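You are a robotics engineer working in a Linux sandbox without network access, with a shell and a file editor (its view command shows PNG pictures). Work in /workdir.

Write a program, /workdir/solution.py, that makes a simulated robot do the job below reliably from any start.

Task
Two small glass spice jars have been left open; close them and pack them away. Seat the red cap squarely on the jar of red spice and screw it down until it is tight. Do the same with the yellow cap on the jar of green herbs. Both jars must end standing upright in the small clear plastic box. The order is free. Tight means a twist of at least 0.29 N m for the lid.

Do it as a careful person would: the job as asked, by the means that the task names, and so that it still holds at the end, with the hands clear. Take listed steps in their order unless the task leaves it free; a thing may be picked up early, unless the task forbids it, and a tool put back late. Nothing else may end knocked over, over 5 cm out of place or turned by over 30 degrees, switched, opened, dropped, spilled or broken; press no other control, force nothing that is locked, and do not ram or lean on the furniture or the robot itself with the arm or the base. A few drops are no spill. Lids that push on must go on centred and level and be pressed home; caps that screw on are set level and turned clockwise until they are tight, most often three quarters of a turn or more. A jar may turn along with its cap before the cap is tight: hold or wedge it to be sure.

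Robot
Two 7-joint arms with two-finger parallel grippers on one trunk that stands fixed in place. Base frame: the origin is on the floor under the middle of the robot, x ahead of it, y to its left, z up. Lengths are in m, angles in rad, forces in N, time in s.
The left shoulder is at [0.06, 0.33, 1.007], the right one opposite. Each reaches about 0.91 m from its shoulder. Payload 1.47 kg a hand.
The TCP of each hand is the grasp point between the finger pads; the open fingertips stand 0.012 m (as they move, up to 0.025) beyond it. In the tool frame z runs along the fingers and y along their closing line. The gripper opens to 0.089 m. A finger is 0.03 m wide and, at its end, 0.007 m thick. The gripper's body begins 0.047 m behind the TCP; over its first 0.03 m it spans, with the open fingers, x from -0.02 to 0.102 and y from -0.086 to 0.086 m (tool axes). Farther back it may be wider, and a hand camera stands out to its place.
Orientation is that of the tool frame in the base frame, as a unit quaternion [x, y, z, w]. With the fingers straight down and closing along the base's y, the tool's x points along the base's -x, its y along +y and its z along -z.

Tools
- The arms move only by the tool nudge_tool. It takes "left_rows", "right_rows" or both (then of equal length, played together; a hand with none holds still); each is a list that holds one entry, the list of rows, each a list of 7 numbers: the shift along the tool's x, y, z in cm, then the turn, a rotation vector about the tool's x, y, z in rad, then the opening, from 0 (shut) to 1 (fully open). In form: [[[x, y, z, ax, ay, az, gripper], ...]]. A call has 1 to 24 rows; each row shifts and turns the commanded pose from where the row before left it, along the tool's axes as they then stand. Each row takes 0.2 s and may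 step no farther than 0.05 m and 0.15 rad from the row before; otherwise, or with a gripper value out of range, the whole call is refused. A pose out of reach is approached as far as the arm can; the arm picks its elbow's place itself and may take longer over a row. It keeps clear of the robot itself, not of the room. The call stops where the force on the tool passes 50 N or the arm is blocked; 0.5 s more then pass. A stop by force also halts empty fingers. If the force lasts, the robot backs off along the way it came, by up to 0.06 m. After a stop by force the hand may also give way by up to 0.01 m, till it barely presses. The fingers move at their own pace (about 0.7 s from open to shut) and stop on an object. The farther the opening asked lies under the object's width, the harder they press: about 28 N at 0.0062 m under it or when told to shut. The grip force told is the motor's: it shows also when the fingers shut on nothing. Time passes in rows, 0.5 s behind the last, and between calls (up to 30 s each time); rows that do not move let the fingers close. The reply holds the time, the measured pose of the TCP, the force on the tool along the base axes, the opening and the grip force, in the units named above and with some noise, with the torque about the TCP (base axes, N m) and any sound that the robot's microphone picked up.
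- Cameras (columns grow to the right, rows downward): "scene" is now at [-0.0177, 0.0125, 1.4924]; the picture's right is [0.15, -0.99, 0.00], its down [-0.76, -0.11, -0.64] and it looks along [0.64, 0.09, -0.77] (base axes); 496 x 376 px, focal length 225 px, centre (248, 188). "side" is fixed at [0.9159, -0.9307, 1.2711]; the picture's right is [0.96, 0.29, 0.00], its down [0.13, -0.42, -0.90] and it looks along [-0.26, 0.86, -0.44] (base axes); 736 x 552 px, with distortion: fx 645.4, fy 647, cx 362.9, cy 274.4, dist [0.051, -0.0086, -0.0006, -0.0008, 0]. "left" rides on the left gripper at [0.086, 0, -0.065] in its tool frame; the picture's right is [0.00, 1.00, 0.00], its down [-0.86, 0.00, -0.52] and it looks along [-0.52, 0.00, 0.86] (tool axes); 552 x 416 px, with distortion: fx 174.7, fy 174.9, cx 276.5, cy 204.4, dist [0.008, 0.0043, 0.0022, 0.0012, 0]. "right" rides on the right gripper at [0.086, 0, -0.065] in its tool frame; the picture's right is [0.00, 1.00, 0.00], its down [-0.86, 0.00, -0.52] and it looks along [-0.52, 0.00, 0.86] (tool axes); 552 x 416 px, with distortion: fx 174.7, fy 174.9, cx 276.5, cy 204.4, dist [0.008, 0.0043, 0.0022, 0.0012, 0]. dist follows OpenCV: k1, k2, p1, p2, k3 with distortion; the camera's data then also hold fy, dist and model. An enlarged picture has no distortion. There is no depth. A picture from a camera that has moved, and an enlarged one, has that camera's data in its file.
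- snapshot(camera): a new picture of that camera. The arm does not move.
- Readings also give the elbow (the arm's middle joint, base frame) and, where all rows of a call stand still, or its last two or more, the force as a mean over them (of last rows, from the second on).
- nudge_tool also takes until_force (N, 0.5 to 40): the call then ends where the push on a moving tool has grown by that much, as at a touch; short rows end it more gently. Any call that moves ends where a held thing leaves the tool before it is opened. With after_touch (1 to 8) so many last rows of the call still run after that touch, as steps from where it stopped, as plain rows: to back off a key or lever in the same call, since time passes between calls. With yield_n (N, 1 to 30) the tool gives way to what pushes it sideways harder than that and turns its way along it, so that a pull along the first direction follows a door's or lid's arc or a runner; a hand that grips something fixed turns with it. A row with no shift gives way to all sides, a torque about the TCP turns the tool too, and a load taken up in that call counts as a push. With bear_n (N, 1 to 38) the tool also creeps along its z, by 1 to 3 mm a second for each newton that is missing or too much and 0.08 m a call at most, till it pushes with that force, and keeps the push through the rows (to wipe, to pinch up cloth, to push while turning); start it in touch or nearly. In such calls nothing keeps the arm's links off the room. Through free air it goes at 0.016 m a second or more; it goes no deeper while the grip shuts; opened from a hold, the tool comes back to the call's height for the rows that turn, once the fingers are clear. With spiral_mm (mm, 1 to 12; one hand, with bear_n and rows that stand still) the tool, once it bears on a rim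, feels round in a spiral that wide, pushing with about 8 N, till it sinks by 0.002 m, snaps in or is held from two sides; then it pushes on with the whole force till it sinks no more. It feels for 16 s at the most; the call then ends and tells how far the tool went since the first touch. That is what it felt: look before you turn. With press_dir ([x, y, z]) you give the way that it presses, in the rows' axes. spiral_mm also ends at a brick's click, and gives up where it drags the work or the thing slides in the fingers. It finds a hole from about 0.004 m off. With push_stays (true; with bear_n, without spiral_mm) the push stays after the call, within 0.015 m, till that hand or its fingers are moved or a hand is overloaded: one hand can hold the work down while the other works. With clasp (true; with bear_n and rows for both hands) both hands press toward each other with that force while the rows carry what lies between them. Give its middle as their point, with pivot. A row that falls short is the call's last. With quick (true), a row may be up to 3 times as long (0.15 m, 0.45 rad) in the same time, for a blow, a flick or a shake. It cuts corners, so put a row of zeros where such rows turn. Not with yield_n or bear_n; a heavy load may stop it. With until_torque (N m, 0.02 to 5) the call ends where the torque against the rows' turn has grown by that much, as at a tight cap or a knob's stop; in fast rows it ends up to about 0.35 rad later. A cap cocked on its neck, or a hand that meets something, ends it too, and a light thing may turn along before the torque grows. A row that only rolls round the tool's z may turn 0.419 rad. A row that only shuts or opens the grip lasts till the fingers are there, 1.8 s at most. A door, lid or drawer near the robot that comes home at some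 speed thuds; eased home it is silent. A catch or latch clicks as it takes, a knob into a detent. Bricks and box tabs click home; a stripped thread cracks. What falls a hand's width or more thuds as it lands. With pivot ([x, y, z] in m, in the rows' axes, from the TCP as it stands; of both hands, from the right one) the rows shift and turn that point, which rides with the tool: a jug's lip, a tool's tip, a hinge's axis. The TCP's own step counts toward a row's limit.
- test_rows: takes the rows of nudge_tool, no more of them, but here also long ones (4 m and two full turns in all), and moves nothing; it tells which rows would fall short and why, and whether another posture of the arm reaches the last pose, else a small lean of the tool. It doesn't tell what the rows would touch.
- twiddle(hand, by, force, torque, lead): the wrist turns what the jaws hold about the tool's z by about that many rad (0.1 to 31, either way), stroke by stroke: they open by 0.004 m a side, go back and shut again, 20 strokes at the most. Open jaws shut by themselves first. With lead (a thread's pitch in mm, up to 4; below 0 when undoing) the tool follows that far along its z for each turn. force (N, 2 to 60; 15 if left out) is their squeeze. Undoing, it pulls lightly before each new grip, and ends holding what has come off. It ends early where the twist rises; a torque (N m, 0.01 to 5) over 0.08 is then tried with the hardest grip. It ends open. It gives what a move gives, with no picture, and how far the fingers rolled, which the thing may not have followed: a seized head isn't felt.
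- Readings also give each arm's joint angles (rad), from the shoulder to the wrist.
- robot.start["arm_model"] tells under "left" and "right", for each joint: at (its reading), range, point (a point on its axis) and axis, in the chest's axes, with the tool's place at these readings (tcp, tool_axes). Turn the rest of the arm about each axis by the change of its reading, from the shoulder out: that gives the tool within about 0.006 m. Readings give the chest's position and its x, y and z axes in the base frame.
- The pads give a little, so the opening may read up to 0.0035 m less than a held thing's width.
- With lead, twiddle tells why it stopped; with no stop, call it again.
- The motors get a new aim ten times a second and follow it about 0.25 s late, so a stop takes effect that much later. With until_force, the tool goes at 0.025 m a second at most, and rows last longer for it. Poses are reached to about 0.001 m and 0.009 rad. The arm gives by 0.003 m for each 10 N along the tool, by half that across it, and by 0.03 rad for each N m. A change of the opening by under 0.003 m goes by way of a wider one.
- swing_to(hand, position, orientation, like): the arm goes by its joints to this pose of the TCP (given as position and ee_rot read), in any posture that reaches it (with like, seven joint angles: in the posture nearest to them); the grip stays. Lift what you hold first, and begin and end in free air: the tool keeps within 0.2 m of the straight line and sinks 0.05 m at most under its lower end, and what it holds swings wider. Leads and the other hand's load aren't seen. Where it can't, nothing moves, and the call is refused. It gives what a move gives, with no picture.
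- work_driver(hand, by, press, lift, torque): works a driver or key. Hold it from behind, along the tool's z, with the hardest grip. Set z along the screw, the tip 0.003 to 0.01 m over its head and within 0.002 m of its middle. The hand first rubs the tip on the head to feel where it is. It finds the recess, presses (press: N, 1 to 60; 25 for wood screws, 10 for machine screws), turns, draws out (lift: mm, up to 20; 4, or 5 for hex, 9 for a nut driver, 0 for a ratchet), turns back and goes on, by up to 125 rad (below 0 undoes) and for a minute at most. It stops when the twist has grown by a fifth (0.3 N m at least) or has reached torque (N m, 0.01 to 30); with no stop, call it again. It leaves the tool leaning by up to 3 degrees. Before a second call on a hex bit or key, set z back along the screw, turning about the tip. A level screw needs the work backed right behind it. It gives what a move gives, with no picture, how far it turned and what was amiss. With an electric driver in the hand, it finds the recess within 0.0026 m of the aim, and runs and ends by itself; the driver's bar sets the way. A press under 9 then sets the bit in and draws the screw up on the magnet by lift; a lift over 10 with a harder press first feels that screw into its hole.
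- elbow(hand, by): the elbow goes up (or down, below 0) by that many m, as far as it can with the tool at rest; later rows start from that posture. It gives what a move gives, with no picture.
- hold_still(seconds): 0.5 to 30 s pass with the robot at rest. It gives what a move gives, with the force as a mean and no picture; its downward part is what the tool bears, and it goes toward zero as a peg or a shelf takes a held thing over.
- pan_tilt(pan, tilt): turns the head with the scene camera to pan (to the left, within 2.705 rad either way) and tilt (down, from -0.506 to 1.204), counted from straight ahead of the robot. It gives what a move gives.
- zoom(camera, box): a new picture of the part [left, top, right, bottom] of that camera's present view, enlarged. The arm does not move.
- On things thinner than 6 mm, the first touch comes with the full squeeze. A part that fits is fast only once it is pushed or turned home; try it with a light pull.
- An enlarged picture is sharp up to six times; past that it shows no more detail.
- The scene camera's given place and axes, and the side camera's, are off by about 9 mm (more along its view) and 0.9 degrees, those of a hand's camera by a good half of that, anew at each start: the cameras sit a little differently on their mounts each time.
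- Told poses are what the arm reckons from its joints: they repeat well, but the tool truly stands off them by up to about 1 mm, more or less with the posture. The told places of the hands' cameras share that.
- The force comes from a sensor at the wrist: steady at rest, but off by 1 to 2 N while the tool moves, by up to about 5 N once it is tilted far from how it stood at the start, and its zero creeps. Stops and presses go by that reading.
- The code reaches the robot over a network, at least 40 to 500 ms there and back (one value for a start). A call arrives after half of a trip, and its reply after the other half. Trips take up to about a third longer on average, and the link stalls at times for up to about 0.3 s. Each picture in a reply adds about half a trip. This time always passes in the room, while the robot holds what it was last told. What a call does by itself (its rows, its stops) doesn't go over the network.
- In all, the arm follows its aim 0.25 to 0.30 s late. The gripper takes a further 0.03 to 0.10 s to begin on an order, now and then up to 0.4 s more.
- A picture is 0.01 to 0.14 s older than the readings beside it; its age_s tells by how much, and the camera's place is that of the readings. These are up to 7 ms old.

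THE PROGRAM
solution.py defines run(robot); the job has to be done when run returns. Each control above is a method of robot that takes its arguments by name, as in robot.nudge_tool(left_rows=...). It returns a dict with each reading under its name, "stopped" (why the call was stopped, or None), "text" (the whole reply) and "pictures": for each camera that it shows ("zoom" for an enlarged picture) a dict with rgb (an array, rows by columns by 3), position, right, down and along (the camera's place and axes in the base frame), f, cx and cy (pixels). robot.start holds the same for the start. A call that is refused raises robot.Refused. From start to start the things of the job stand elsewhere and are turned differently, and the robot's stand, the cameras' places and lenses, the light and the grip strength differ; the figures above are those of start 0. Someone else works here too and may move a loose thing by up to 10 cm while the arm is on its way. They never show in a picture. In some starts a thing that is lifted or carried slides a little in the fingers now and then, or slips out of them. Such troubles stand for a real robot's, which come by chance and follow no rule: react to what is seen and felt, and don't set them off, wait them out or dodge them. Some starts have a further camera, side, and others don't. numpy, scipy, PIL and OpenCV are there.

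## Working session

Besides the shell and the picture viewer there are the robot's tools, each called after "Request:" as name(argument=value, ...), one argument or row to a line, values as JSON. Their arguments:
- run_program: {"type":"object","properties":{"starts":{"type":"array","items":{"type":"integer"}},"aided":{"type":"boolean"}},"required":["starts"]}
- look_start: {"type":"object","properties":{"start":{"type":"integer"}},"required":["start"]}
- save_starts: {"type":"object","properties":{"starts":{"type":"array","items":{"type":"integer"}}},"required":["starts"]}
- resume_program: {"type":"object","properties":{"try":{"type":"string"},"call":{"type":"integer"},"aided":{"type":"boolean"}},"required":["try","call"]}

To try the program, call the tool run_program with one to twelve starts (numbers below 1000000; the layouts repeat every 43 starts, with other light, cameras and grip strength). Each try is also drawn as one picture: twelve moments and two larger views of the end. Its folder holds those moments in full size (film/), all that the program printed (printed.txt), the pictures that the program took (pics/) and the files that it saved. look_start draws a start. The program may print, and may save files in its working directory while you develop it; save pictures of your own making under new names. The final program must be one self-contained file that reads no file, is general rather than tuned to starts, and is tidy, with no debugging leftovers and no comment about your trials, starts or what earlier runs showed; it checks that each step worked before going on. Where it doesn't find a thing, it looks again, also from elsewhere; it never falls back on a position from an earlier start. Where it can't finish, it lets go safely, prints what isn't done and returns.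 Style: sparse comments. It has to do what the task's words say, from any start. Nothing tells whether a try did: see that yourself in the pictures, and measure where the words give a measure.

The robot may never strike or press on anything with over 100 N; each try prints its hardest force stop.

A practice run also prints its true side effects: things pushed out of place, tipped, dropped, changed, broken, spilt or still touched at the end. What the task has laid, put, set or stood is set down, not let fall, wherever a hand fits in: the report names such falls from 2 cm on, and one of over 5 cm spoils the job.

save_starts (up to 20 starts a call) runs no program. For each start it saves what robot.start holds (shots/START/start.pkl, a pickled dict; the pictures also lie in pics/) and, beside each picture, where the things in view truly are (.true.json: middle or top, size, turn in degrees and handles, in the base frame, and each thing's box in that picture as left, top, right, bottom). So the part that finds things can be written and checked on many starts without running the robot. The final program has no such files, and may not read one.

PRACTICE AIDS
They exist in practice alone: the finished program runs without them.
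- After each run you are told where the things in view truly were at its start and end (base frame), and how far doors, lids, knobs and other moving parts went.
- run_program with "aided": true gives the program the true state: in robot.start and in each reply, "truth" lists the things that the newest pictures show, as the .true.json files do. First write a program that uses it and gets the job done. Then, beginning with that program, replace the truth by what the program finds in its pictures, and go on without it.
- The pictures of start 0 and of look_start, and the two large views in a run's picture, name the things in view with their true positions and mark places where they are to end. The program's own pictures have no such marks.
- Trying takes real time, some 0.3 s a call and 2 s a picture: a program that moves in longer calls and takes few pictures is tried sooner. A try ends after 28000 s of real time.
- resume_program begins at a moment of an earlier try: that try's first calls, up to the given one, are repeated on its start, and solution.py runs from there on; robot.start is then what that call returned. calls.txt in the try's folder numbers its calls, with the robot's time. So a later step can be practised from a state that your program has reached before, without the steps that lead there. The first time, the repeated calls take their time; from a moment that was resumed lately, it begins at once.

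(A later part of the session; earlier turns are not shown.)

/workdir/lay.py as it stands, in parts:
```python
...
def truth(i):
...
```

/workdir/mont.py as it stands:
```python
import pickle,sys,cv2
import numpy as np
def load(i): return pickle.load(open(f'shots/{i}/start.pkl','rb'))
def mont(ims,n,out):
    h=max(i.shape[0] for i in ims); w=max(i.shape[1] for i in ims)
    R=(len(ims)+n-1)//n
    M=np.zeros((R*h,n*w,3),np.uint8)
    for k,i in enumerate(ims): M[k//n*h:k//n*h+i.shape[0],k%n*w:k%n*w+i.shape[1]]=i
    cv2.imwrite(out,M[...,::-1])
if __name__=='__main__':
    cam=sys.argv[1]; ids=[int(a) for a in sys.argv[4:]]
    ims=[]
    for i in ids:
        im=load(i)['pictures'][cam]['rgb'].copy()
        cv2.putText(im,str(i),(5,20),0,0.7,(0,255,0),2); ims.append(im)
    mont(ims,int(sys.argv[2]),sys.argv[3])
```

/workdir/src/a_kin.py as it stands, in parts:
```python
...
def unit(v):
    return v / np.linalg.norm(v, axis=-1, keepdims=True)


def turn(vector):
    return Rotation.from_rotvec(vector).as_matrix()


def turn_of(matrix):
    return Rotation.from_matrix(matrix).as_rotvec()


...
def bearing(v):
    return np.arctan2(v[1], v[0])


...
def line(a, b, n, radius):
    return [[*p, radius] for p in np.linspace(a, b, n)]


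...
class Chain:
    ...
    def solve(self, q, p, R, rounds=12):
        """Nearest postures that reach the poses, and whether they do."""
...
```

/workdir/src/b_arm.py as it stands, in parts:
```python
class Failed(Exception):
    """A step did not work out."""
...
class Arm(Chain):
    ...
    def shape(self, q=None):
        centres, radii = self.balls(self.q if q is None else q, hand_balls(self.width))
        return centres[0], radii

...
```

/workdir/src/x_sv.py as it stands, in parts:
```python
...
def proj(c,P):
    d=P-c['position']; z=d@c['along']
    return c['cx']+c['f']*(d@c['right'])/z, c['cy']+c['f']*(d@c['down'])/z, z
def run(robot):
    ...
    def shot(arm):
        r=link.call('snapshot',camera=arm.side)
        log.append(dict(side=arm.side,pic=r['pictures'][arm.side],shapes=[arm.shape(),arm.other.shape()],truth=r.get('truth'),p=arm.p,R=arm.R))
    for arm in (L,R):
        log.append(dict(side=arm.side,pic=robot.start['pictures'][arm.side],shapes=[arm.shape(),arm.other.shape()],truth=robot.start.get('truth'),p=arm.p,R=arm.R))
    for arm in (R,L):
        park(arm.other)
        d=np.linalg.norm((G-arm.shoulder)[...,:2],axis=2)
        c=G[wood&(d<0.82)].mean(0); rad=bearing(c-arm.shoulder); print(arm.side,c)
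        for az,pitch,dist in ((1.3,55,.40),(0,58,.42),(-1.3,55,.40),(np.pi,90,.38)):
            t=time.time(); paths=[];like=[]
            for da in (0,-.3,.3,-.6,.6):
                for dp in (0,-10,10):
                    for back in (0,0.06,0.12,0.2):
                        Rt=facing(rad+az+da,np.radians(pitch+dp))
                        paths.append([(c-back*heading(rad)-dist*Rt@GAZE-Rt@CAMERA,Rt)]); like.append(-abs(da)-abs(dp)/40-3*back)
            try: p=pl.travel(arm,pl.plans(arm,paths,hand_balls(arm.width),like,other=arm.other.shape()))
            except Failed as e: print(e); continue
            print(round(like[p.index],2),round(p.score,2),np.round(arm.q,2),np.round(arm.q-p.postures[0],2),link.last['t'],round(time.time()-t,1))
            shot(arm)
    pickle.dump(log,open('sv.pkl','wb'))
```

View /workdir/v/a.png

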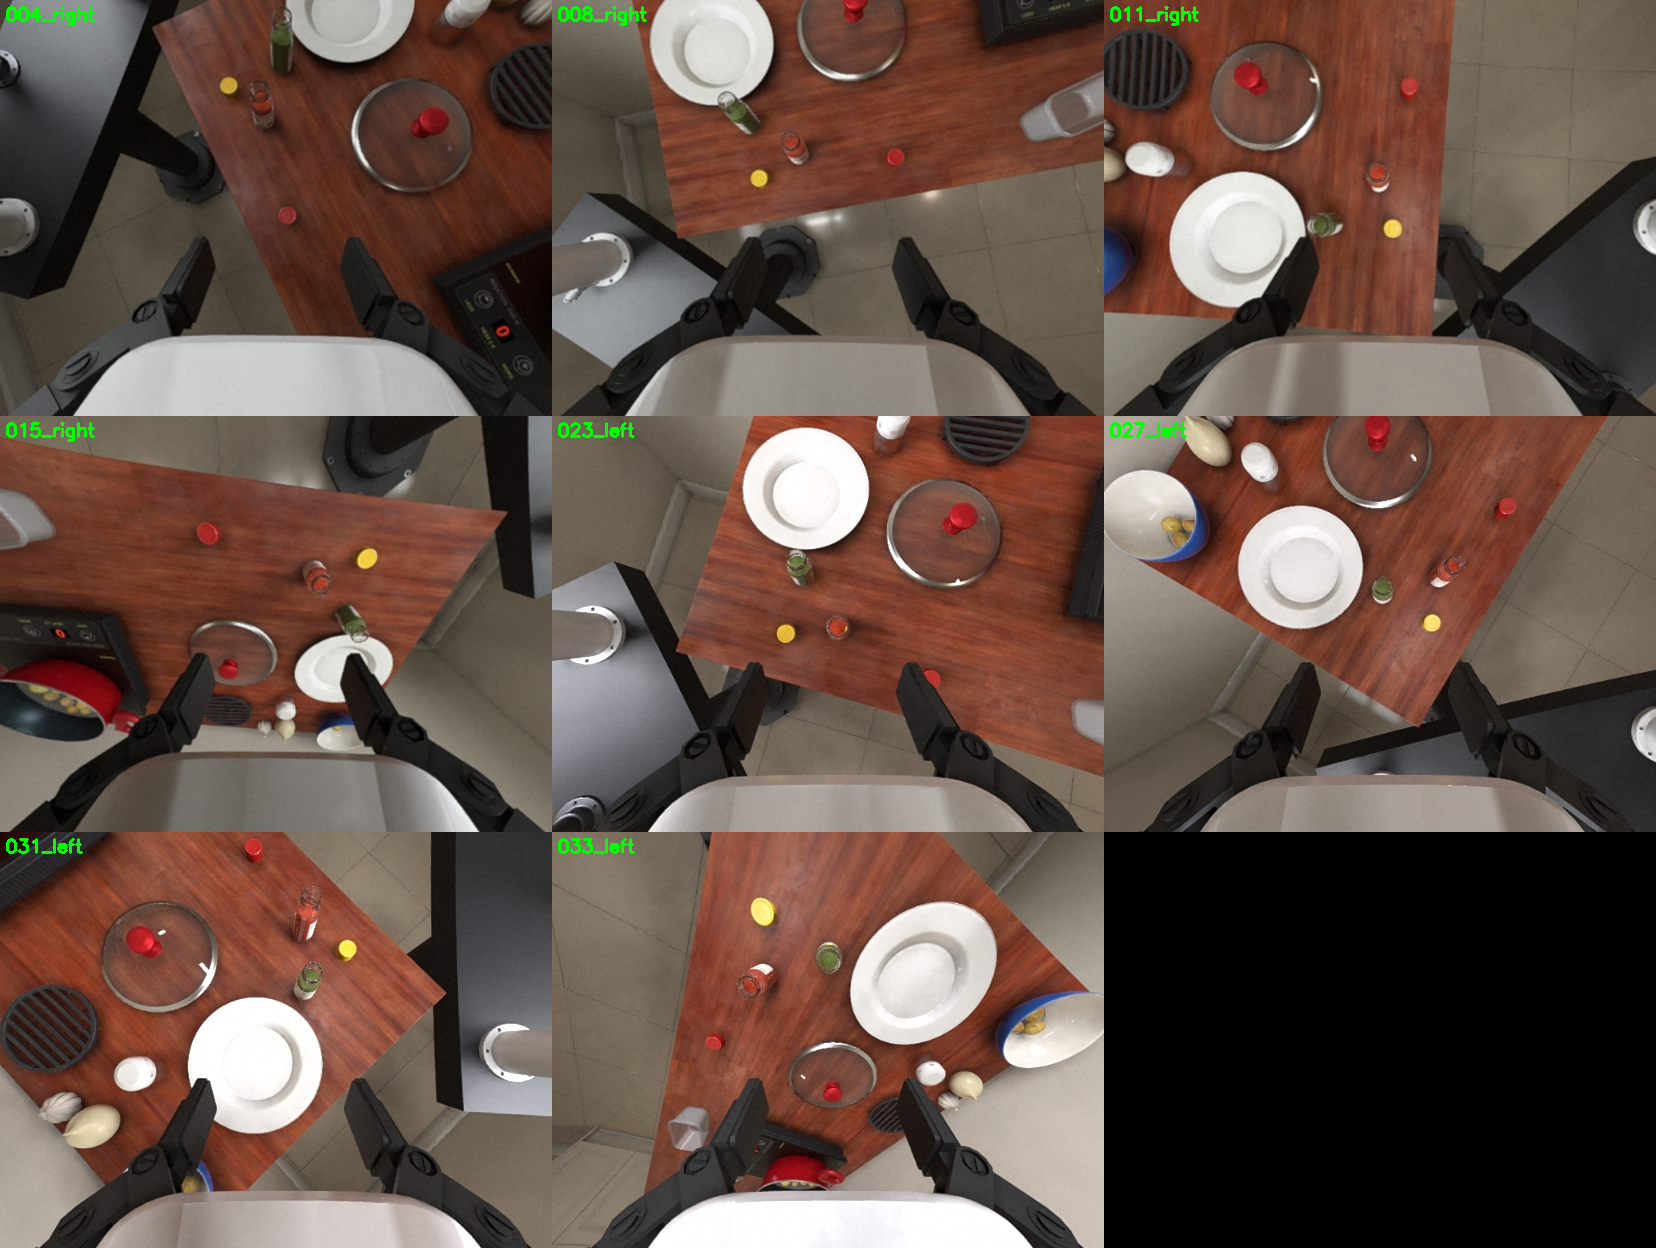

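```bash
cd /workdir; cat > src/c1_view.py <<'E'


class View:
    """One picture with its camera, and the robot's own balls at that moment."""

    def __init__(self, picture, side=None, mount=np.zeros(6), own=()):
        self.rgb, self.side = picture["rgb"].astype(np.float32), side
        self.told = np.array(picture["position"]), np.column_stack([picture[k] for k in ("right", "down", "along")])
        self.f = np.array([picture["f"], picture.get("fy", picture["f"])])
        self.centre = np.array([picture["cx"], picture["cy"]]) - 0.5
        self.dist = np.array(picture.get("dist", np.zeros(5)), float)
        self.size = np.array(self.rgb.shape[1::-1])
        self.remount(mount)
        self.open = self.unhidden(own)
        light = np.log(cv2.GaussianBlur(self.rgb, (0, 0), max(0.7, self.f[0] / 500)) + 4)
        self.tint = np.dstack([light[..., 0] - light[..., 1], light[..., 1] - light[..., 2], light[..., 0]])

    def placed(self, mount):
        return self.told[0] + self.told[1] @ mount[:3], self.told[1] @ turn(mount[3:])

    def remount(self, mount):
        self.eye, self.axes = self.placed(mount)

    def project(self, points):
        local = (points - self.eye) @ self.axes
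        depth = np.maximum(local[..., 2], 1e-3)
        x, y = np.clip(local[..., 0] / depth, -3, 3), np.clip(local[..., 1] / depth, -3, 3)
        k1, k2, p1, p2, k3 = self.dist
        r = x * x + y * y
        radial = 1 + r * (k1 + r * (k2 + r * k3))
        u = x * radial + 2 * p1 * x * y + p2 * (r + 2 * x * x)
        v = y * radial + 2 * p2 * x * y + p1 * (r + 2 * y * y)
        return np.where(local[..., 2:] > 1e-3, np.stack([u, v], -1) * self.f + self.centre, -100)

    def rays(self, pixels):
        flat = cv2.undistortPoints(((pixels - self.centre) / self.f).reshape(-1, 1, 2), np.eye(3), self.dist)[:, 0]
        return unit(np.column_stack([flat, np.ones(len(flat))])) @ self.axes.T

    def unhidden(self, own):
        columns, rows = self.size // 4
        pixels = (np.stack(np.meshgrid(np.arange(columns), np.arange(rows)), -1) + 0.5) * self.size / [columns, rows]
        rays, free = self.rays(pixels), np.ones(rows * columns, bool)
        for centres, radii in own:
            offsets = centres - self.eye
            far = np.linalg.norm(offsets, axis=1)
            ahead = (far > radii + 0.012) & (offsets @ self.axes[:, 2] > 0)
            sine = np.minimum((radii[ahead] + 0.004) / far[ahead], 1)
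            free &= (rays @ unit(offsets[ahead]).T < np.sqrt(1 - sine ** 2)).all(1)
        return cv2.resize(free.reshape(rows, columns).astype(np.float32), tuple(self.size))

    def read(self, image, pixels):
        flat = pixels.reshape(-1, 2).astype(np.float32)
        padded = np.resize(flat, (len(flat) // 1000 + 1, 1000, 2))
        values = cv2.remap(image, padded, None, cv2.INTER_LINEAR)
        return values.reshape(-1, *image.shape[2:])[:len(flat)].reshape(*pixels.shape[:-1], *image.shape[2:])

    def at(self, image, points):
        return self.read(image, self.project(points))

    def woody(self):
        red, warm, light = self.tint.transpose(2, 0, 1)
        return (red > 0.38) & (red < 0.95) & (warm > 0.2 * red) & (warm < 0.55) & (light > 3.7) & (self.open > 0.5)


def plane(xs, ys, z):
    return np.stack(np.meshgrid(xs, ys, [z], indexing="ij"), -1)[:, :, 0]


def grain(view, grid):
    """The table's grain as this view shows it on the grid, and where it is shown well."""
    pixels = view.project(grid)
    light = view.read(np.log(view.rgb.sum(2) + 12), pixels)
    offsets = view.eye - grid
    clear = (view.read(view.woody().astype(np.float32), pixels) > 0.9) & (np.linalg.norm(offsets, axis=2) < 0.6)
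    weight = ndimage.binary_erosion(clear, iterations=2).astype(np.float32)
    fine, coarse = (cv2.GaussianBlur(light * weight, (0, 0), s) / (cv2.GaussianBlur(weight, (0, 0), s) + 1e-4) for s in (1, 5))
    return (fine - coarse) * weight, weight


def grain_matches(views, grid, reach):
    """Rays of the same table spots in pairs of views."""
    half, found = 18, []
    edge = half + reach
    grains = [grain(view, grid) for view in views]
    cover = np.array([cv2.blur(weight, (2 * half + 1,) * 2) for _, weight in grains])
    for i in range(edge, grid.shape[0] - edge, half):
        for j in range(edge, grid.shape[1] - edge, half):
            seeing = np.flatnonzero(cover[:, i, j] > 0.85)
            for a, b in ((a, b) for a in seeing for b in seeing if a < b):
                patch = grains[a][0][i - half:i + half + 1, j - half:j + half + 1]
                fit = cv2.matchTemplate(grains[b][0][i - edge:i + edge + 1, j - edge:j + edge + 1], patch, cv2.TM_CCOEFF_NORMED)
                u, v = np.unravel_index(fit.argmax(), fit.shape)
                if fit[u, v] < 0.6 or not (0 < u < 2 * reach and 0 < v < 2 * reach):
                    continue
                slope = np.gradient(fit[u - 1:u + 2, v - 1:v + 2].astype(float))
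                cross = (slope[0][1, 2] - slope[0][1, 0]) / 2
                bend = -np.array([[2 * (slope[0][2, 1] - slope[0][1, 1]), cross], [cross, 2 * (slope[1][1, 2] - slope[1][1, 1])]])
                if np.linalg.eigvalsh(bend)[0] < 1e-3:
                    continue
                shift = np.array([u, v]) - reach + np.linalg.solve(bend, [slope[0][1, 1], slope[1][1, 1]])
                there = grid[i, j] + [*shift * (grid[1, 0, 0] - grid[0, 0, 0]), 0]
                found.append((a, b, (grid[i, j] - views[a].eye) @ views[a].axes, (there - views[b].eye) @ views[b].axes,
                              np.linalg.cholesky(bend / 0.1).T))
    return [np.array(column) for column in zip(*found)]


def calibrate(views, level):
    """How each hand camera sits on its mount, and the table's height, from the grain seen in several views."""
    sides = ("left", "right")
    middle = np.mean([view.eye for view in views], 0)
    span = np.arange(-0.6, 0.6, 0.002)
    x = np.append(np.zeros(12), level)
    spread = np.array(([0.004] * 3 + [0.007] * 3) * 2 + [0.03])
    start = x.copy()

    def mounts(x):
        return {side: x[6 * k:6 * k + 6] for k, side in enumerate(sides)}

    def misfit(x):
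        eyes, axes = map(np.array, zip(*(view.placed(mounts(x)[view.side]) for view in views)))
        spots = []
        for index, local in ((a, rays_a), (b, rays_b)):
            rays = np.einsum("nij,nj->ni", axes[index], local)
            spots.append(eyes[index] + rays * ((x[12] - eyes[index, 2]) / rays[:, 2])[:, None])
        shrink = (middle[2] - level) / (middle[2] - x[12])
        error = np.einsum("nij,nj->ni", weights, (spots[0] - spots[1])[:, :2]) * shrink
        return np.concatenate([error.ravel() / 0.0006, (x - start) / spread])

    for reach, scale in ((14, 3.0), (6, 1.0), (3, 1.0)):
        matches = grain_matches(views, plane(middle[0] + span, middle[1] + span, x[12]), reach)
        if not matches or len(matches[0]) < 60:
            raise Failed("too little of the table is in view to calibrate the cameras")
        a, b, rays_a, rays_b, weights = matches
        x = optimize.least_squares(misfit, x, x_scale=spread, loss="cauchy", f_scale=scale).x
        for view in views:
            view.remount(mounts(x)[view.side])
    return mounts(x), x[12]
E
cat > t5.py <<'E'
import sys,time,pickle,glob
exec(open('src/a_kin.py').read()+open('src/b_arm.py').read()+open('src/c1_view.py').read())
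from lay import truth
np.set_printoptions(precision=1,suppress=True,linewidth=200)
for d in sys.argv[1:]:
    log=pickle.load(open(d+'/sv.pkl','rb')); t=time.time()
    views=[View(l['pic'],l['side'],own=l['shapes']) for l in log]
    m,z=calibrate(views[2:],0.76)
    for v in views: v.remount(m[v.side])
    print(d,m['left']*1000,m['right']*1000,round(z,4),round(time.time()-t,1))
    y=truth(int(d.split('start')[1])%43)['lids'][1]; out=[]
    for v in views:
        ye=((v.tint[...,1]>0.7)&(v.tint[...,0]<0.4)).astype(np.float32)
        g=plane(y[0]+np.arange(-.04,.04,.0005),y[1]+np.arange(-.04,.04,.0005),z+0.009); w=v.at(ye,g)
        out.append(((g*w[...,None]).sum((0,1))/(w.sum()+1e-9)-y)[:2]*1000)
    print(*out)
E
python3 t5.py runs/009_start0 runs/009_start1
```

```text
runs/009_start0 [-3.6 -5.2 -3.7  0.9  2.4  5.2] [  0.9  -0.   -6.5  -4.9 -16.2   8.5] 0.7588 6.7
[0.6 0.8] [2.4 2.6] [-1.6  6.9] [1.2 4.4] [3.5 3.9] [0.5 5.3] [0.1 3.1] [ 5.6 15.6] [-1.   0.3] [ 6.1 12. ]
runs/009_start1 [-3.  -0.4  3.7 -6.5  9.6 -0.7] [ 8.4 -2.9  3.5 -1.6 -5.5 -7. ] 0.7591 4.9
[-0.2  1.3] [-4.5 -3.2] [ 0.3 -6.7] [4.9 1.8] [-340.  170.] [15.  -0.9] [-0.5  0.4] [-1.2  3.4] [-1.8  0.4] [2.3 2.7]
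```

```bash
cd /workdir; cat > t6.py <<'E'
import sys,time,pickle,glob
exec(open('src/a_kin.py').read()+open('src/b_arm.py').read()+open('src/c1_view.py').read())
np.set_printoptions(precision=1,suppress=True,linewidth=200)
log=pickle.load(open('runs/009_start0/sv.pkl','rb'))
for l in log:
    v=View(l['pic'],l['side']); print(l['side'],l['pic']['age_s'],1000*l['R'].T@(v.eye-l['p']),1000*turn_of(l['R'].T@v.axes))
E
python3 t6.py; head -8 runs/009_start0/calls.txt
```

```text
left 0.028 [ 86.3   0.4 -64.2] [-426.  -426.7 1527.5]
right 0.027 [ 85.8   1.  -63.6] [-425.4 -425.7 1527.7]
right 0.041 [ 86.1   0.5 -63.4] [-425.9 -424.5 1527.4]
right 0.041 [ 86.3  -0.5 -62.8] [-426.9 -427.7 1527.5]
right 0.024 [ 85.1  -1.1 -63.9] [-426.7 -425.7 1525.4]
right 0.018 [ 85.3  -0.3 -63.1] [-427.9 -425.1 1527. ]
left 0.045 [ 87.3  -0.6 -64. ] [-428.4 -425.8 1528.8]
left 0.035 [ 86.1  -0.5 -64.7] [-425.7 -425.9 1527.7]
left 0.038 [ 85.9  -0.2 -64.5] [-426.3 -425.5 1528.3]
left 0.035 [ 86.4   0.4 -64.3] [-425.9 -426.  1524.5]
1 2.4 s swing_to
2 5.1 s swing_to
3 5.4 s snapshot
4 8.0 s swing_to
5 10.1 s swing_to
6 10.4 s snapshot
7 12.9 s swing_to
8 15.1 s swing_to
```

```bash
cd /workdir; cat > t6.py <<'E'
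import sys,time,pickle,glob
exec(open('src/a_kin.py').read()+open('src/b_arm.py').read()+open('src/c1_view.py').read())
from mont import mont
np.set_printoptions(precision=1,suppress=True,linewidth=200)
log=pickle.load(open('runs/009_start0/sv.pkl','rb'))
views=[View(l['pic'],l['side'],own=l['shapes']) for l in log][2:]
m,z=calibrate(views,0.76)
g=plane(np.arange(0.3,1.0,.002),np.arange(-.35,.45,.002),z)
a,b,ra,rb,w=grain_matches(views,g,8)
def hit(i,r):
    d=views[i].axes@r; return views[i].eye+d*(z-views[i].eye[2])/d[2]
e=np.array([hit(i,r)-hit(j,s) for i,j,r,s in zip(a,b,ra,rb)])[:,:2]*1000
for i in range(8):
    print(i,[(int(((a==i)&(b==j)).sum()),np.median(np.linalg.norm(e[(a==i)&(b==j)],axis=1)).round(1).item()) for j in range(i+1,8) if ((a==i)&(b==j)).any()])
ims=[]
for v in [views[k] for k in (0,3,5,7)]:
    im=v.at(v.rgb,g).astype(np.uint8); 
    for p in ((0.431,0.12),(0.643,-0.106),(0.527,0.078),(0.521,0.211)): cv2.circle(im,(round((p[1]+.35)/.002),round((p[0]-.3)/.002)),10,(0,255,0),1)
    ims+=[im]
for v in [views[k] for k in (0,3,5,7)]:
    ims+=[np.dstack([np.clip(128+1500*grain(v,g)[0],0,255).astype(np.uint8)]*3)]
mont(ims,4,'v/a.png')
E
python3 t6.py
```

```text
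0 [(78, 0.7), (64, 0.9), (85, 0.6), (68, 0.6), (49, 0.8), (49, 0.5), (44, 0.7)]
1 [(84, 0.7), (109, 0.4), (90, 0.5), (62, 0.5), (57, 0.6), (54, 0.7)]
2 [(85, 0.9), (82, 0.7), (64, 0.6), (59, 0.4), (52, 0.6)]
3 [(97, 0.5), (61, 0.8), (57, 0.5), (55, 0.5)]
4 [(60, 0.6), (55, 0.6), (51, 0.8)]
5 [(61, 0.6), (60, 0.5)]
6 [(49, 0.6)]
7 []
```

View /workdir/v/a.png

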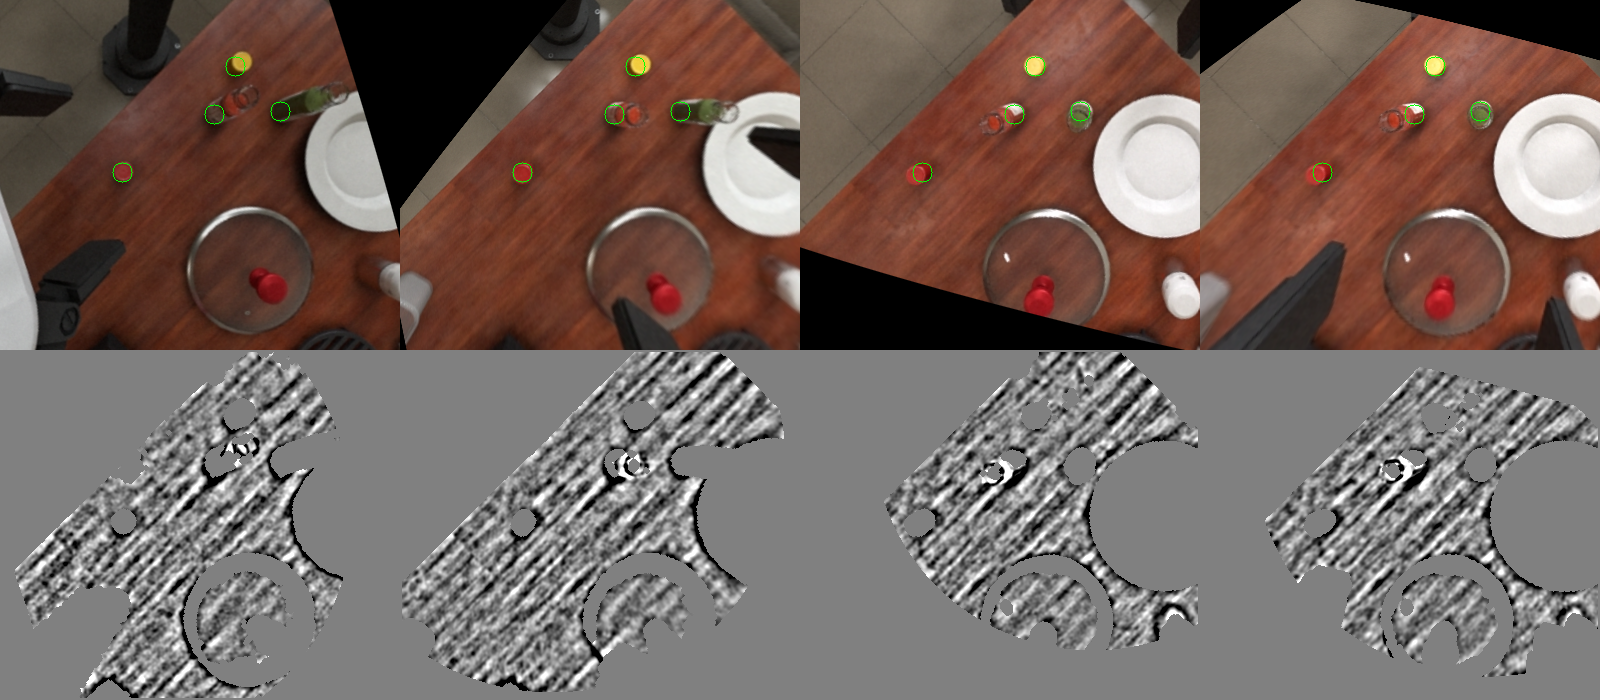

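```bash
cd /workdir; python3 - <<'E'
s=open('src/x_sv.py').read()
s=s.replace("for az,pitch,dist in ((1.3,55,.40),(0,58,.42),(-1.3,55,.40),(np.pi,90,.38)):\n","""for az,pitch,dist in ((1.3,48,.40),(0,55,.42),(-1.3,48,.40),(np.pi,90,.38),(0,45,.40)):
            if pitch==45:
                cov=0
                for l in log:
                    v=View(l['pic'],own=l['shapes']); cov=cov+v.at(v.open,G)/np.linalg.norm(G-v.eye,axis=2)**3
                cov=ndimage.uniform_filter(cov,9); cov[~(ndimage.binary_erosion(wood,iterations=5)&(d<0.85))]=1e9
                c=G.reshape(-1,3)[cov.argmin()]; rad=bearing(c-arm.shoulder)
""")
s=s.replace("print(arm.side,c)","pass").replace("            print(round(like","            #print(round(like")
s=s.replace("    pickle.dump(log,","""    if 'side' in robot.start['pictures']:
        c=robot.start['pictures']['side']
        for t in robot.start['truth']:
            if t['name'].endswith('jar') and robot.start['head pan, tilt'][0]==0.19:
                u,w,z=proj(c,np.array(t['centre'])); k=c['f']*0.065/z
                robot.zoom(camera='side',box=[int(u-k*1.33),int(w-k),int(u+k*1.33),int(w+k)])
    pickle.dump(log,""")
open('src/x_sv.py','w').write(s)
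E
cat src/a_kin.py src/b_arm.py src/c1_view.py src/d_plan.py src/x_sv.py > solution.py
```

```text
(no output)
```

Request:
run_program(
  starts=[3,12,13,20,25,27,33,39],
  aided=true,
)

```text
start 3: the program ran to its end; ended at 61 s after 40 calls; force stops 0; side effects: none; picture: runs/010_start3/film.png
truly, at the start (base frame, m): paprika jar middle [0.666, -0.029, 0.81], turned -1.0 degrees; oregano jar middle [0.625, 0.051, 0.81], turned 140.0 degrees; food box top [0.763, -0.207, 0.764], turned 59.0 degrees; lid middle [0.396, 0.156, 0.769], turned -45.0 degrees; lid middle [0.608, -0.07, 0.769], turned -45.0 degrees; serving plate middle [0.583, 0.407, 0.772], turned -45.0 degrees; food box middle [0.763, -0.207, 0.79], turned 59.0 degrees; left table drawer middle [0.6, 0.106, 0.661], slid to 0.0 (shut 0.0, open 0.32)
truly, at the end (base frame, m): paprika jar middle [0.666, -0.029, 0.81], turned -1.0 degrees; oregano jar middle [0.625, 0.051, 0.81], turned 140.0 degrees; food box top [0.763, -0.207, 0.764], turned 59.0 degrees; potato bowl middle [0.725, 0.64, 0.795], turned -45.0 degrees; spare potato middle [0.727, 0.616, 0.78], turned 75.0 degrees; spare potato middle [0.699, 0.642, 0.781], turned 15.0 degrees; spare potato middle [0.737, 0.653, 0.782], turned -45.0 degrees; serving plate middle [0.583, 0.407, 0.772], turned -45.0 degrees; dial middle [0.804, 0.43, 0.808], turned to 0.0 degrees (shut 0.0, open 355.0); kitchen timer middle [0.804, 0.43, 0.777], turned -33.0 degrees; onion middle [0.884, 0.531, 0.799], turned -5.0 degrees; garlic bulb middle [0.961, 0.502, 0.786], turned -35.0 degrees; glass pan lid middle [0.802, 0.181, 0.796], turned -15.0 degrees
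truly, parts that move: left table drawer slides from 0 (shut) to 320 (open) mm: 0 at the start, 0 to 0 on the way, 0 at the end; less heat key slides from 0 (shut) to 2 (open) mm: -0 at the start, -0 to -0 on the way, -0 at the end; more heat key slides from 0 (shut) to 2 (open) mm: -0 at the start, -0 to -0 on the way, -0 at the end; dial turns from 0 (shut) to 355 (open) degrees: 0 at the start, 0 to 0 on the way, 0 at the end

start 12: the program ran to its end; ended at 57 s after 38 calls; force stops 0; side effects: none; picture: runs/010_start12/film.png
truly, at the start (base frame, m): paprika jar middle [0.486, 0.025, 0.81], turned -20.0 degrees; oregano jar middle [0.368, 0.147, 0.81], turned 5.0 degrees; food box top [0.824, -0.13, 0.764], turned 139.0 degrees; lid middle [0.431, 0.191, 0.769], turned -45.0 degrees; serving plate middle [0.619, 0.442, 0.772], turned -45.0 degrees; lid middle [0.643, -0.035, 0.769], turned -45.0 degrees
truly, at the end (base frame, m): paprika jar middle [0.486, 0.025, 0.81], turned -20.0 degrees; oregano jar middle [0.368, 0.147, 0.81], turned 5.0 degrees; food box top [0.824, -0.13, 0.764], turned 139.0 degrees; serving plate middle [0.619, 0.442, 0.772], turned -45.0 degrees; spare potato middle [0.734, 0.677, 0.781], turned 15.0 degrees; potato bowl middle [0.76, 0.676, 0.795], turned -45.0 degrees; spare potato middle [0.762, 0.651, 0.78], turned 75.0 degrees; spare potato middle [0.773, 0.688, 0.782], turned -45.0 degrees; dial middle [0.839, 0.465, 0.808], turned to 0.0 degrees (shut 0.0, open 355.0); lid middle [0.431, 0.191, 0.769], turned -45.0 degrees; kitchen timer middle [0.839, 0.465, 0.777], turned -33.0 degrees
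truly, parts that move: left table drawer slides from 0 (shut) to 320 (open) mm: 0 at the start, 0 to 0 on the way, 0 at the end; less heat key slides from 0 (shut) to 2 (open) mm: -0 at the start, -0 to -0 on the way, -0 at the end; more heat key slides from 0 (shut) to 2 (open) mm: -0 at the start, -0 to -0 on the way, -0 at the end; dial turns from 0 (shut) to 355 (open) degrees: 0 at the start, 0 to 0 on the way, 0 at the end

start 13: the program ran to its end; ended at 60 s after 39 calls; force stops 0; side effects: none; picture: runs/010_start13/film.png
truly, at the start (base frame, m): paprika jar middle [0.629, 0.046, 0.81], turned -104.0 degrees; oregano jar middle [0.38, 0.072, 0.81], turned -127.0 degrees; food box top [0.709, -0.2, 0.764], turned 18.0 degrees; lid middle [0.396, 0.156, 0.769], turned -45.0 degrees; serving plate middle [0.583, 0.407, 0.772], turned -45.0 degrees; lid middle [0.608, -0.07, 0.769], turned -45.0 degrees; left table drawer middle [0.6, 0.106, 0.661], slid to 0.0 (shut 0.0, open 0.32); food box middle [0.709, -0.2, 0.79], turned 18.0 degrees; glass pan lid middle [0.802, 0.181, 0.796], turned -15.0 degrees; dial middle [0.804, 0.43, 0.808], turned to 0.0 degrees (shut 0.0, open 355.0)
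truly, at the end (base frame, m): paprika jar middle [0.629, 0.046, 0.81], turned -104.0 degrees; oregano jar middle [0.38, 0.072, 0.81], turned -127.0 degrees; food box top [0.709, -0.2, 0.764], turned 18.0 degrees; potato bowl middle [0.725, 0.64, 0.795], turned -45.0 degrees; spare potato middle [0.699, 0.642, 0.781], turned 15.0 degrees; spare potato middle [0.727, 0.616, 0.78], turned 75.0 degrees; spare potato middle [0.737, 0.653, 0.782], turned -45.0 degrees; serving plate middle [0.583, 0.407, 0.772], turned -45.0 degrees; dial middle [0.804, 0.43, 0.808], turned to 0.0 degrees (shut 0.0, open 355.0); kitchen timer middle [0.804, 0.43, 0.777], turned -33.0 degrees; onion middle [0.884, 0.531, 0.799], turned -5.0 degrees; garlic bulb middle [0.961, 0.502, 0.786], turned -35.0 degrees
truly, parts that move: left table drawer slides from 0 (shut) to 320 (open) mm: 0 at the start, 0 to 0 on the way, 0 at the end; dial turns from 0 (shut) to 355 (open) degrees: 0 at the start, 0 to 0 on the way, 0 at the end; less heat key slides from 0 (shut) to 2 (open) mm: -0 at the start, -0 to -0 on the way, -0 at the end; more heat key slides from 0 (shut) to 2 (open) mm: -0 at the start, -0 to -0 on the way, -0 at the end

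start 20: the program ran to its end; ended at 60 s after 36 calls; force stops 0; side effects: none; picture: runs/010_start20/film.png
truly, at the start (base frame, m): paprika jar middle [0.286, -0.371, 0.81], turned 77.0 degrees; oregano jar middle [0.28, -0.3, 0.81], turned -27.0 degrees; food box top [0.369, -0.779, 0.764], turned 93.0 degrees; lid middle [0.33, -0.48, 0.769], turned -90.0 degrees; lid middle [0.34, -0.17, 0.769], turned -90.0 degrees; serving plate middle [0.65, -0.125, 0.772], turned -90.0 degrees; food box middle [0.369, -0.779, 0.79], turned 93.0 degrees; less heat key middle [0.565, -0.75, 0.822], slid to -0.0 (shut 0.0, open 0.002); glass pan lid middle [0.645, -0.44, 0.796], turned -60.0 degrees; left table drawer middle [0.449, -0.35, 0.661], slid to 0.0 (shut 0.0, open 0.32)
truly, at the end (base frame, m): paprika jar middle [0.286, -0.371, 0.81], turned 77.0 degrees; oregano jar middle [0.28, -0.3, 0.81], turned -27.0 degrees; food box top [0.369, -0.779, 0.764], turned 93.0 degrees; serving plate middle [0.65, -0.125, 0.772], turned -90.0 degrees; lid middle [0.33, -0.48, 0.769], turned -90.0 degrees; spare potato middle [0.898, -0.041, 0.781], turned -30.0 degrees; potato bowl middle [0.915, -0.06, 0.795], turned -90.0 degrees; spare potato middle [0.899, -0.079, 0.78], turned 30.0 degrees; spare potato middle [0.933, -0.06, 0.782], turned -90.0 degrees; glass pan lid middle [0.645, -0.44, 0.796], turned -60.0 degrees; dial middle [0.822, -0.265, 0.808], turned to 0.0 degrees (shut 0.0, open 355.0)
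truly, parts that move: less heat key slides from 0 (shut) to 2 (open) mm: -0 at the start, -0 to -0 on the way, -0 at the end; left table drawer slides from 0 (shut) to 320 (open) mm: 0 at the start, 0 to 0 on the way, 0 at the end; more heat key slides from 0 (shut) to 2 (open) mm: -0 at the start, -0 to -0 on the way, -0 at the end; hob power key slides from 0 (shut) to 2 (open) mm: -0 at the start, -0 to -0 on the way, -0 at the end; dial turns from 0 (shut) to 355 (open) degrees: 0 at the start, 0 to 0 on the way, 0 at the end
no clear way for the left arm

start 25: the program ran to its end; ended at 68 s after 41 calls; force stops 0; side effects: none; picture: runs/010_start25/film.png
truly, at the start (base frame, m): paprika jar middle [0.355, -0.055, 0.81], turned 102.0 degrees; oregano jar middle [0.339, 0.169, 0.81], turned -113.0 degrees; food box top [0.296, -0.359, 0.764], turned 70.0 degrees; less heat key middle [0.515, -0.3, 0.822], slid to -0.0 (shut 0.0, open 0.002); more heat key middle [0.514, -0.41, 0.822], slid to -0.0 (shut 0.0, open 0.002); baby potato middle [0.639, -0.343, 0.839], turned -130.0 degrees; baby potato middle [0.644, -0.377, 0.837], turned -100.0 degrees; baby potato middle [0.626, -0.425, 0.841], turned -80.0 degrees; baby potato middle [0.672, -0.356, 0.842], turned -20.0 degrees; baby potato middle [0.675, -0.321, 0.838], turned 20.0 degrees; hob power key middle [0.513, -0.493, 0.822], slid to -0.0 (shut 0.0, open 0.002); baby potato middle [0.657, -0.408, 0.839], turned -90.0 degrees; two-handled pan middle [0.698, -0.397, 0.862], turned -107.0 degrees; baby potato middle [0.651, -0.449, 0.838], turned -130.0 degrees; baby potato middle [0.707, -0.318, 0.838], turned 10.0 degrees; baby potato middle [0.712, -0.351, 0.84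], turned -55.0 degrees
truly, at the end (base frame, m): paprika jar middle [0.355, -0.055, 0.81], turned 102.0 degrees; oregano jar middle [0.339, 0.169, 0.81], turned -113.0 degrees; food box top [0.296, -0.359, 0.764], turned 70.0 degrees; serving plate middle [0.6, 0.325, 0.772], turned -90.0 degrees; more heat key middle [0.514, -0.41, 0.822], slid to -0.0 (shut 0.0, open 0.002); hob power key middle [0.513, -0.493, 0.822], slid to -0.0 (shut 0.0, open 0.002); spare potato middle [0.848, 0.409, 0.781], turned -30.0 degrees; spare potato middle [0.849, 0.371, 0.78], turned 30.0 degrees; dial middle [0.772, 0.185, 0.808], turned to 0.0 degrees (shut 0.0, open 355.0); potato bowl middle [0.865, 0.39, 0.795], turned -90.0 degrees; food box middle [0.296, -0.359, 0.79], turned 70.0 degrees; kitchen timer middle [0.772, 0.185, 0.777], turned -78.0 degrees; less heat key middle [0.515, -0.3, 0.822], slid to -0.0 (shut 0.0, open 0.002); spare potato middle [0.883, 0.39, 0.782], turned -90.0 degrees; lid middle [0.29, 0.28, 0.769], turned -90.0 degrees; baby potato middle [0.651, -0.449, 0.838], turned -130.0 degrees
truly, parts that move: less heat key slides from 0 (shut) to 2 (open) mm: -0 at the start, -0 to -0 on the way, -0 at the end; more heat key slides from 0 (shut) to 2 (open) mm: -0 at the start, -0 to -0 on the way, -0 at the end; hob power key slides from 0 (shut) to 2 (open) mm: -0 at the start, -0 to -0 on the way, -0 at the end; left table drawer slides from 0 (shut) to 320 (open) mm: 0 at the start, 0 to 0 on the way, 0 at the end; kitchen scale tare button slides from 0 (shut) to 2 (open) mm: -0 at the start, -0 to -0 on the way, -0 at the end; dial turns from 0 (shut) to 355 (open) degrees: 0 at the start, 0 to 0 on the way, 0 at the end

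start 27: the program ran to its end; ended at 55 s after 36 calls; force stops 0; side effects: none; picture: runs/010_start27/film.png
truly, at the start (base frame, m): paprika jar middle [0.465, -0.066, 0.81], turned 105.0 degrees; oregano jar middle [0.53, 0.183, 0.81], turned -118.0 degrees; food box top [0.607, -0.316, 0.764], turned -159.0 degrees; lid middle [0.53, 0.02, 0.769], turned -90.0 degrees; food box middle [0.607, -0.316, 0.79], turned -159.0 degrees; lid middle [0.54, 0.33, 0.769], turned -90.0 degrees; less heat key middle [0.765, -0.25, 0.822], slid to -0.0 (shut 0.0, open 0.002); more heat key middle [0.764, -0.36, 0.822], slid to -0.0 (shut 0.0, open 0.002)
truly, at the end (base frame, m): paprika jar middle [0.465, -0.066, 0.81], turned 105.0 degrees; oregano jar middle [0.53, 0.183, 0.81], turned -118.0 degrees; food box top [0.607, -0.316, 0.764], turned -159.0 degrees; lid middle [0.54, 0.33, 0.769], turned -90.0 degrees; serving plate middle [0.85, 0.375, 0.772], turned -90.0 degrees; food box middle [0.607, -0.316, 0.79], turned -159.0 degrees
truly, parts that move: less heat key slides from 0 (shut) to 2 (open) mm: -0 at the start, -0 to -0 on the way, -0 at the end; more heat key slides from 0 (shut) to 2 (open) mm: -0 at the start, -0 to -0 on the way, -0 at the end; hob power key slides from 0 (shut) to 2 (open) mm: -0 at the start, -0 to -0 on the way, -0 at the end; right table drawer slides from 0 (shut) to 320 (open) mm: 0 at the start, 0 to 0 on the way, 0 at the end; left table drawer slides from 0 (shut) to 320 (open) mm: 0 at the start, 0 to 0 on the way, 0 at the end

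start 33: the program ran to its end; ended at 69 s after 40 calls; force stops 0; side effects: none; picture: runs/010_start33/film.png
truly, at the start (base frame, m): paprika jar middle [0.733, -0.092, 0.81], turned 68.0 degrees; oregano jar middle [0.513, 0.059, 0.81], turned 26.0 degrees; food box top [0.943, -0.278, 0.764], turned -15.0 degrees; lid middle [0.431, 0.12, 0.769], turned -45.0 degrees; lid middle [0.644, -0.106, 0.769], turned -45.0 degrees
truly, at the end (base frame, m): paprika jar middle [0.733, -0.092, 0.81], turned 68.0 degrees; oregano jar middle [0.513, 0.059, 0.81], turned 26.0 degrees; food box top [0.943, -0.278, 0.764], turned -15.0 degrees; spare potato middle [0.734, 0.606, 0.781], turned 15.0 degrees; potato bowl middle [0.76, 0.605, 0.795], turned -45.0 degrees; spare potato middle [0.762, 0.58, 0.78], turned 75.0 degrees; spare potato middle [0.773, 0.617, 0.782], turned -45.0 degrees; serving plate middle [0.619, 0.371, 0.772], turned -45.0 degrees; dial middle [0.839, 0.394, 0.808], turned to 0.0 degrees (shut 0.0, open 355.0); kitchen timer middle [0.839, 0.394, 0.777], turned -33.0 degrees; onion middle [0.919, 0.495, 0.799], turned -5.0 degrees; garlic bulb middle [0.997, 0.467, 0.786], turned -35.0 degrees
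truly, parts that move: less heat key slides from 0 (shut) to 2 (open) mm: -0 at the start, -0 to -0 on the way, -0 at the end; left table drawer slides from 0 (shut) to 320 (open) mm: 0 at the start, 0 to 0 on the way, 0 at the end; more heat key slides from 0 (shut) to 2 (open) mm: -0 at the start, -0 to -0 on the way, -0 at the end; dial turns from 0 (shut) to 355 (open) degrees: 0 at the start, 0 to 0 on the way, 0 at the end

start 39: the program ran to its end; ended at 63 s after 34 calls; force stops 0; side effects: none; picture: runs/010_start39/film.png
truly, at the start (base frame, m): paprika jar middle [0.622, -0.083, 0.81], turned 145.0 degrees; oregano jar middle [0.552, -0.108, 0.81], turned 38.0 degrees; food box top [0.905, -0.363, 0.764], turned 98.0 degrees; lid middle [0.467, 0.085, 0.769], turned -45.0 degrees; serving plate middle [0.654, 0.336, 0.772], turned -45.0 degrees; left table drawer middle [0.671, 0.035, 0.661], slid to 0.0 (shut 0.0, open 0.32); lid middle [0.679, -0.141, 0.769], turned -45.0 degrees
truly, at the end (base frame, m): paprika jar middle [0.622, -0.083, 0.81], turned 145.0 degrees; oregano jar middle [0.552, -0.108, 0.81], turned 38.0 degrees; food box top [0.905, -0.363, 0.764], turned 98.0 degrees; serving plate middle [0.654, 0.336, 0.772], turned -45.0 degrees; spare potato middle [0.769, 0.571, 0.781], turned 15.0 degrees; potato bowl middle [0.795, 0.57, 0.795], turned -45.0 degrees; spare potato middle [0.797, 0.545, 0.78], turned 75.0 degrees; spare potato middle [0.808, 0.582, 0.782], turned -45.0 degrees; dial middle [0.875, 0.359, 0.808], turned to 0.0 degrees (shut 0.0, open 355.0); kitchen timer middle [0.875, 0.359, 0.777], turned -33.0 degrees; onion middle [0.954, 0.46, 0.799], turned -5.0 degrees; garlic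 bulb middle [1.032, 0.432, 0.786], turned -35.0 degrees
truly, parts that move: left table drawer slides from 0 (shut) to 320 (open) mm: 0 at the start, 0 to 0 on the way, 0 at the end; less heat key slides from 0 (shut) to 2 (open) mm: -0 at the start, -0 to -0 on the way, -0 at the end; dial turns from 0 (shut) to 355 (open) degrees: 0 at the start, 0 to 0 on the way, 0 at the end
```

```bash
cd /workdir; cat > dev.py <<'E'
import sys,time,pickle,glob,os,json
from mont import mont
from lay import truth
def boot(*parts): return ''.join(open(f'src/{p}.py').read() for p in parts)
def truths(log,n):
    o=truth(n%43); T={'paprika':o['paprika'][:2],'oregano':o['oregano'][:2],'box':o['box'],'yaw':o['yaw']}
    l={tuple(t['centre'][:2]) for e in log for t in e['truth'] or [] if t['name']=='lid'}|{tuple(p[:2]) for p in o['lids']}
    l=sorted(l,key=lambda p:p[1]); T['red'],T['yellow']=l[0],l[-1]
    return T
E
cat > t7.py <<'E'
from dev import *
exec(boot('a_kin','b_arm','c1_view'))
np.set_printoptions(precision=2,suppress=True,linewidth=200)
cache={}
for d in sorted(glob.glob('runs/0[01][09]_start*')):
    n=int(d.split('start')[1]); log=pickle.load(open(d+'/sv.pkl','rb'))
    views=[View(l['pic'],l['side'],own=l['shapes']) for l in log]
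    m,z=calibrate(views[2:],0.76)
    for v in views: v.remount(m[v.side])
    T=truths(log,n); cache[n]=(log,m,z,T)
    out=f'{n} {z:.4f} '
    for name,h in (('red',.018),('yellow',.018),('paprika',.068),('oregano',.068),('box',0.004)):
        vals=[]
        for v in views[2:]:
            P=np.array([*T[name],z+h]); w=np.median(v.tint[v.woody()],0)
            if v.at(v.open,P[None])[0]>.9: vals.append(v.at(v.tint,P[None])[0]-w)
        out+=f'{name[0]}{np.median(vals,0)}'
    print(out,w)
pickle.dump(cache,open('cache.pkl','wb'))
E
python3 t7.py; python3 - <<'E'
import cv2,json,glob,numpy as np
from mont import mont
ims=[]
for f,P in zip(sorted(glob.glob('runs/010_start13/pics/*zoom.png')),([0.629,0.046,0.76],[0.38,0.072,0.76])):
    c=json.load(open(f[:-3]+'json')); im=cv2.imread(f)[...,::-1].copy()
    def pr(p):
        d=p-c['position']; z=d@c['along']; return c['cx']+c['f']*(d@c['right'])/z, c['cy']+c['f']*(d@c['down'])/z
    P=np.array(P); print(pr(P),pr(P+[0,0,.1]),pr(P+0.0215*np.array(c['right'])),np.degrees(np.arcsin((c['position'][2]-0.81)/np.linalg.norm(c['position']-P-[0,0,.05]))))
    for y in range(0,550,20): cv2.line(im,(150,y),(160+10*(y%100==0),y),(0,255,0))
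    ims.append(im[:,140:600])
mont(ims,2,'v/a.png')
E
```

```text
0 0.7588 r[ 0.62 -0.17  0.38]y[-0.45  0.75  0.71]p[0.24 0.03 0.22]o[-0.7   0.21 -0.19]b[-0.4  -0.23 -0.04] [0.59 0.26 4.92]
1 0.7591 r[ 0.31 -0.22  0.38]y[-0.51  0.48  0.65]p[ 0.22 -0.02  0.2 ]o[-0.65  0.25 -0.25]b[-0.41 -0.24  0.04] [0.61 0.3  4.91]
12 0.7591 r[ 0.6  -0.2   0.47]y[-0.43  0.82  0.81]p[0.27 0.04 0.67]o[-0.68  0.23 -0.06]b[-0.53 -0.27  0.32] [0.74 0.34 4.66]
13 0.7596 r[ 0.58 -0.16  0.43]y[-0.43  0.69  0.68]p[ 0.15 -0.05  0.09]o[-0.7   0.26 -0.12]b[-0.48 -0.26  0.04] [0.67 0.37 4.79]
20 0.7594 r[ 0.36 -0.25  0.38]y[-0.37  1.04  0.64]p[0.26 0.01 0.26]o[-0.65  0.26 -0.25]b[-0.44 -0.23  0.09] [0.66 0.34 4.77]
25 0.7594 r[ 0.37 -0.22  0.4 ]y[-0.57  0.02  0.68]p[ 0.22 -0.    0.26]o[-0.68  0.33 -0.08]b[-0.44 -0.24  0.13] [0.61 0.29 4.79]
27 0.7584 r[ 0.26 -0.22  0.47]y[-0.63  0.34  0.6 ]p[0.27 0.03 0.2 ]o[-0.64  0.35 -0.17]b[-0.43 -0.25  0.02] [0.68 0.35 5.02]
3 0.7585 r[ 0.56 -0.18  0.43]y[-0.4   0.83  0.71]p[0.25 0.   0.32]o[-0.64  0.19 -0.29]b[-0.48 -0.22  0.05] [0.62 0.28 4.67]
33 0.7576 r[ 0.54 -0.18  0.43]y[-0.48  0.6   0.62]p[0.25 0.02 0.25]o[-0.67  0.24 -0.14]b[-0.37 -0.25 -0.01] [0.67 0.33 4.83]
39 0.7586 r[ 0.56 -0.17  0.29]y[-0.43  0.62  0.76]p[ 0.22 -0.03  0.33]o[-0.67  0.22 -0.11]b[-0.57 -0.3   0.17] [0.65 0.35 4.72]
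(np.float64(372.6111792857271), np.float64(480.9944682538684)) (np.float64(349.24055041438123), np.float64(77.06279670583035)) (np.float64(462.7498933776976), np.float64(480.99623442592633)) 19.388966190871134
(np.float64(370.38869008186936), np.float64(481.93915564379824)) (np.float64(370.41284283945083), np.float64(77.81538307763168)) (np.float64(460.9247449965129), np.float64(481.9409486290675)) 21.713222207930972
```

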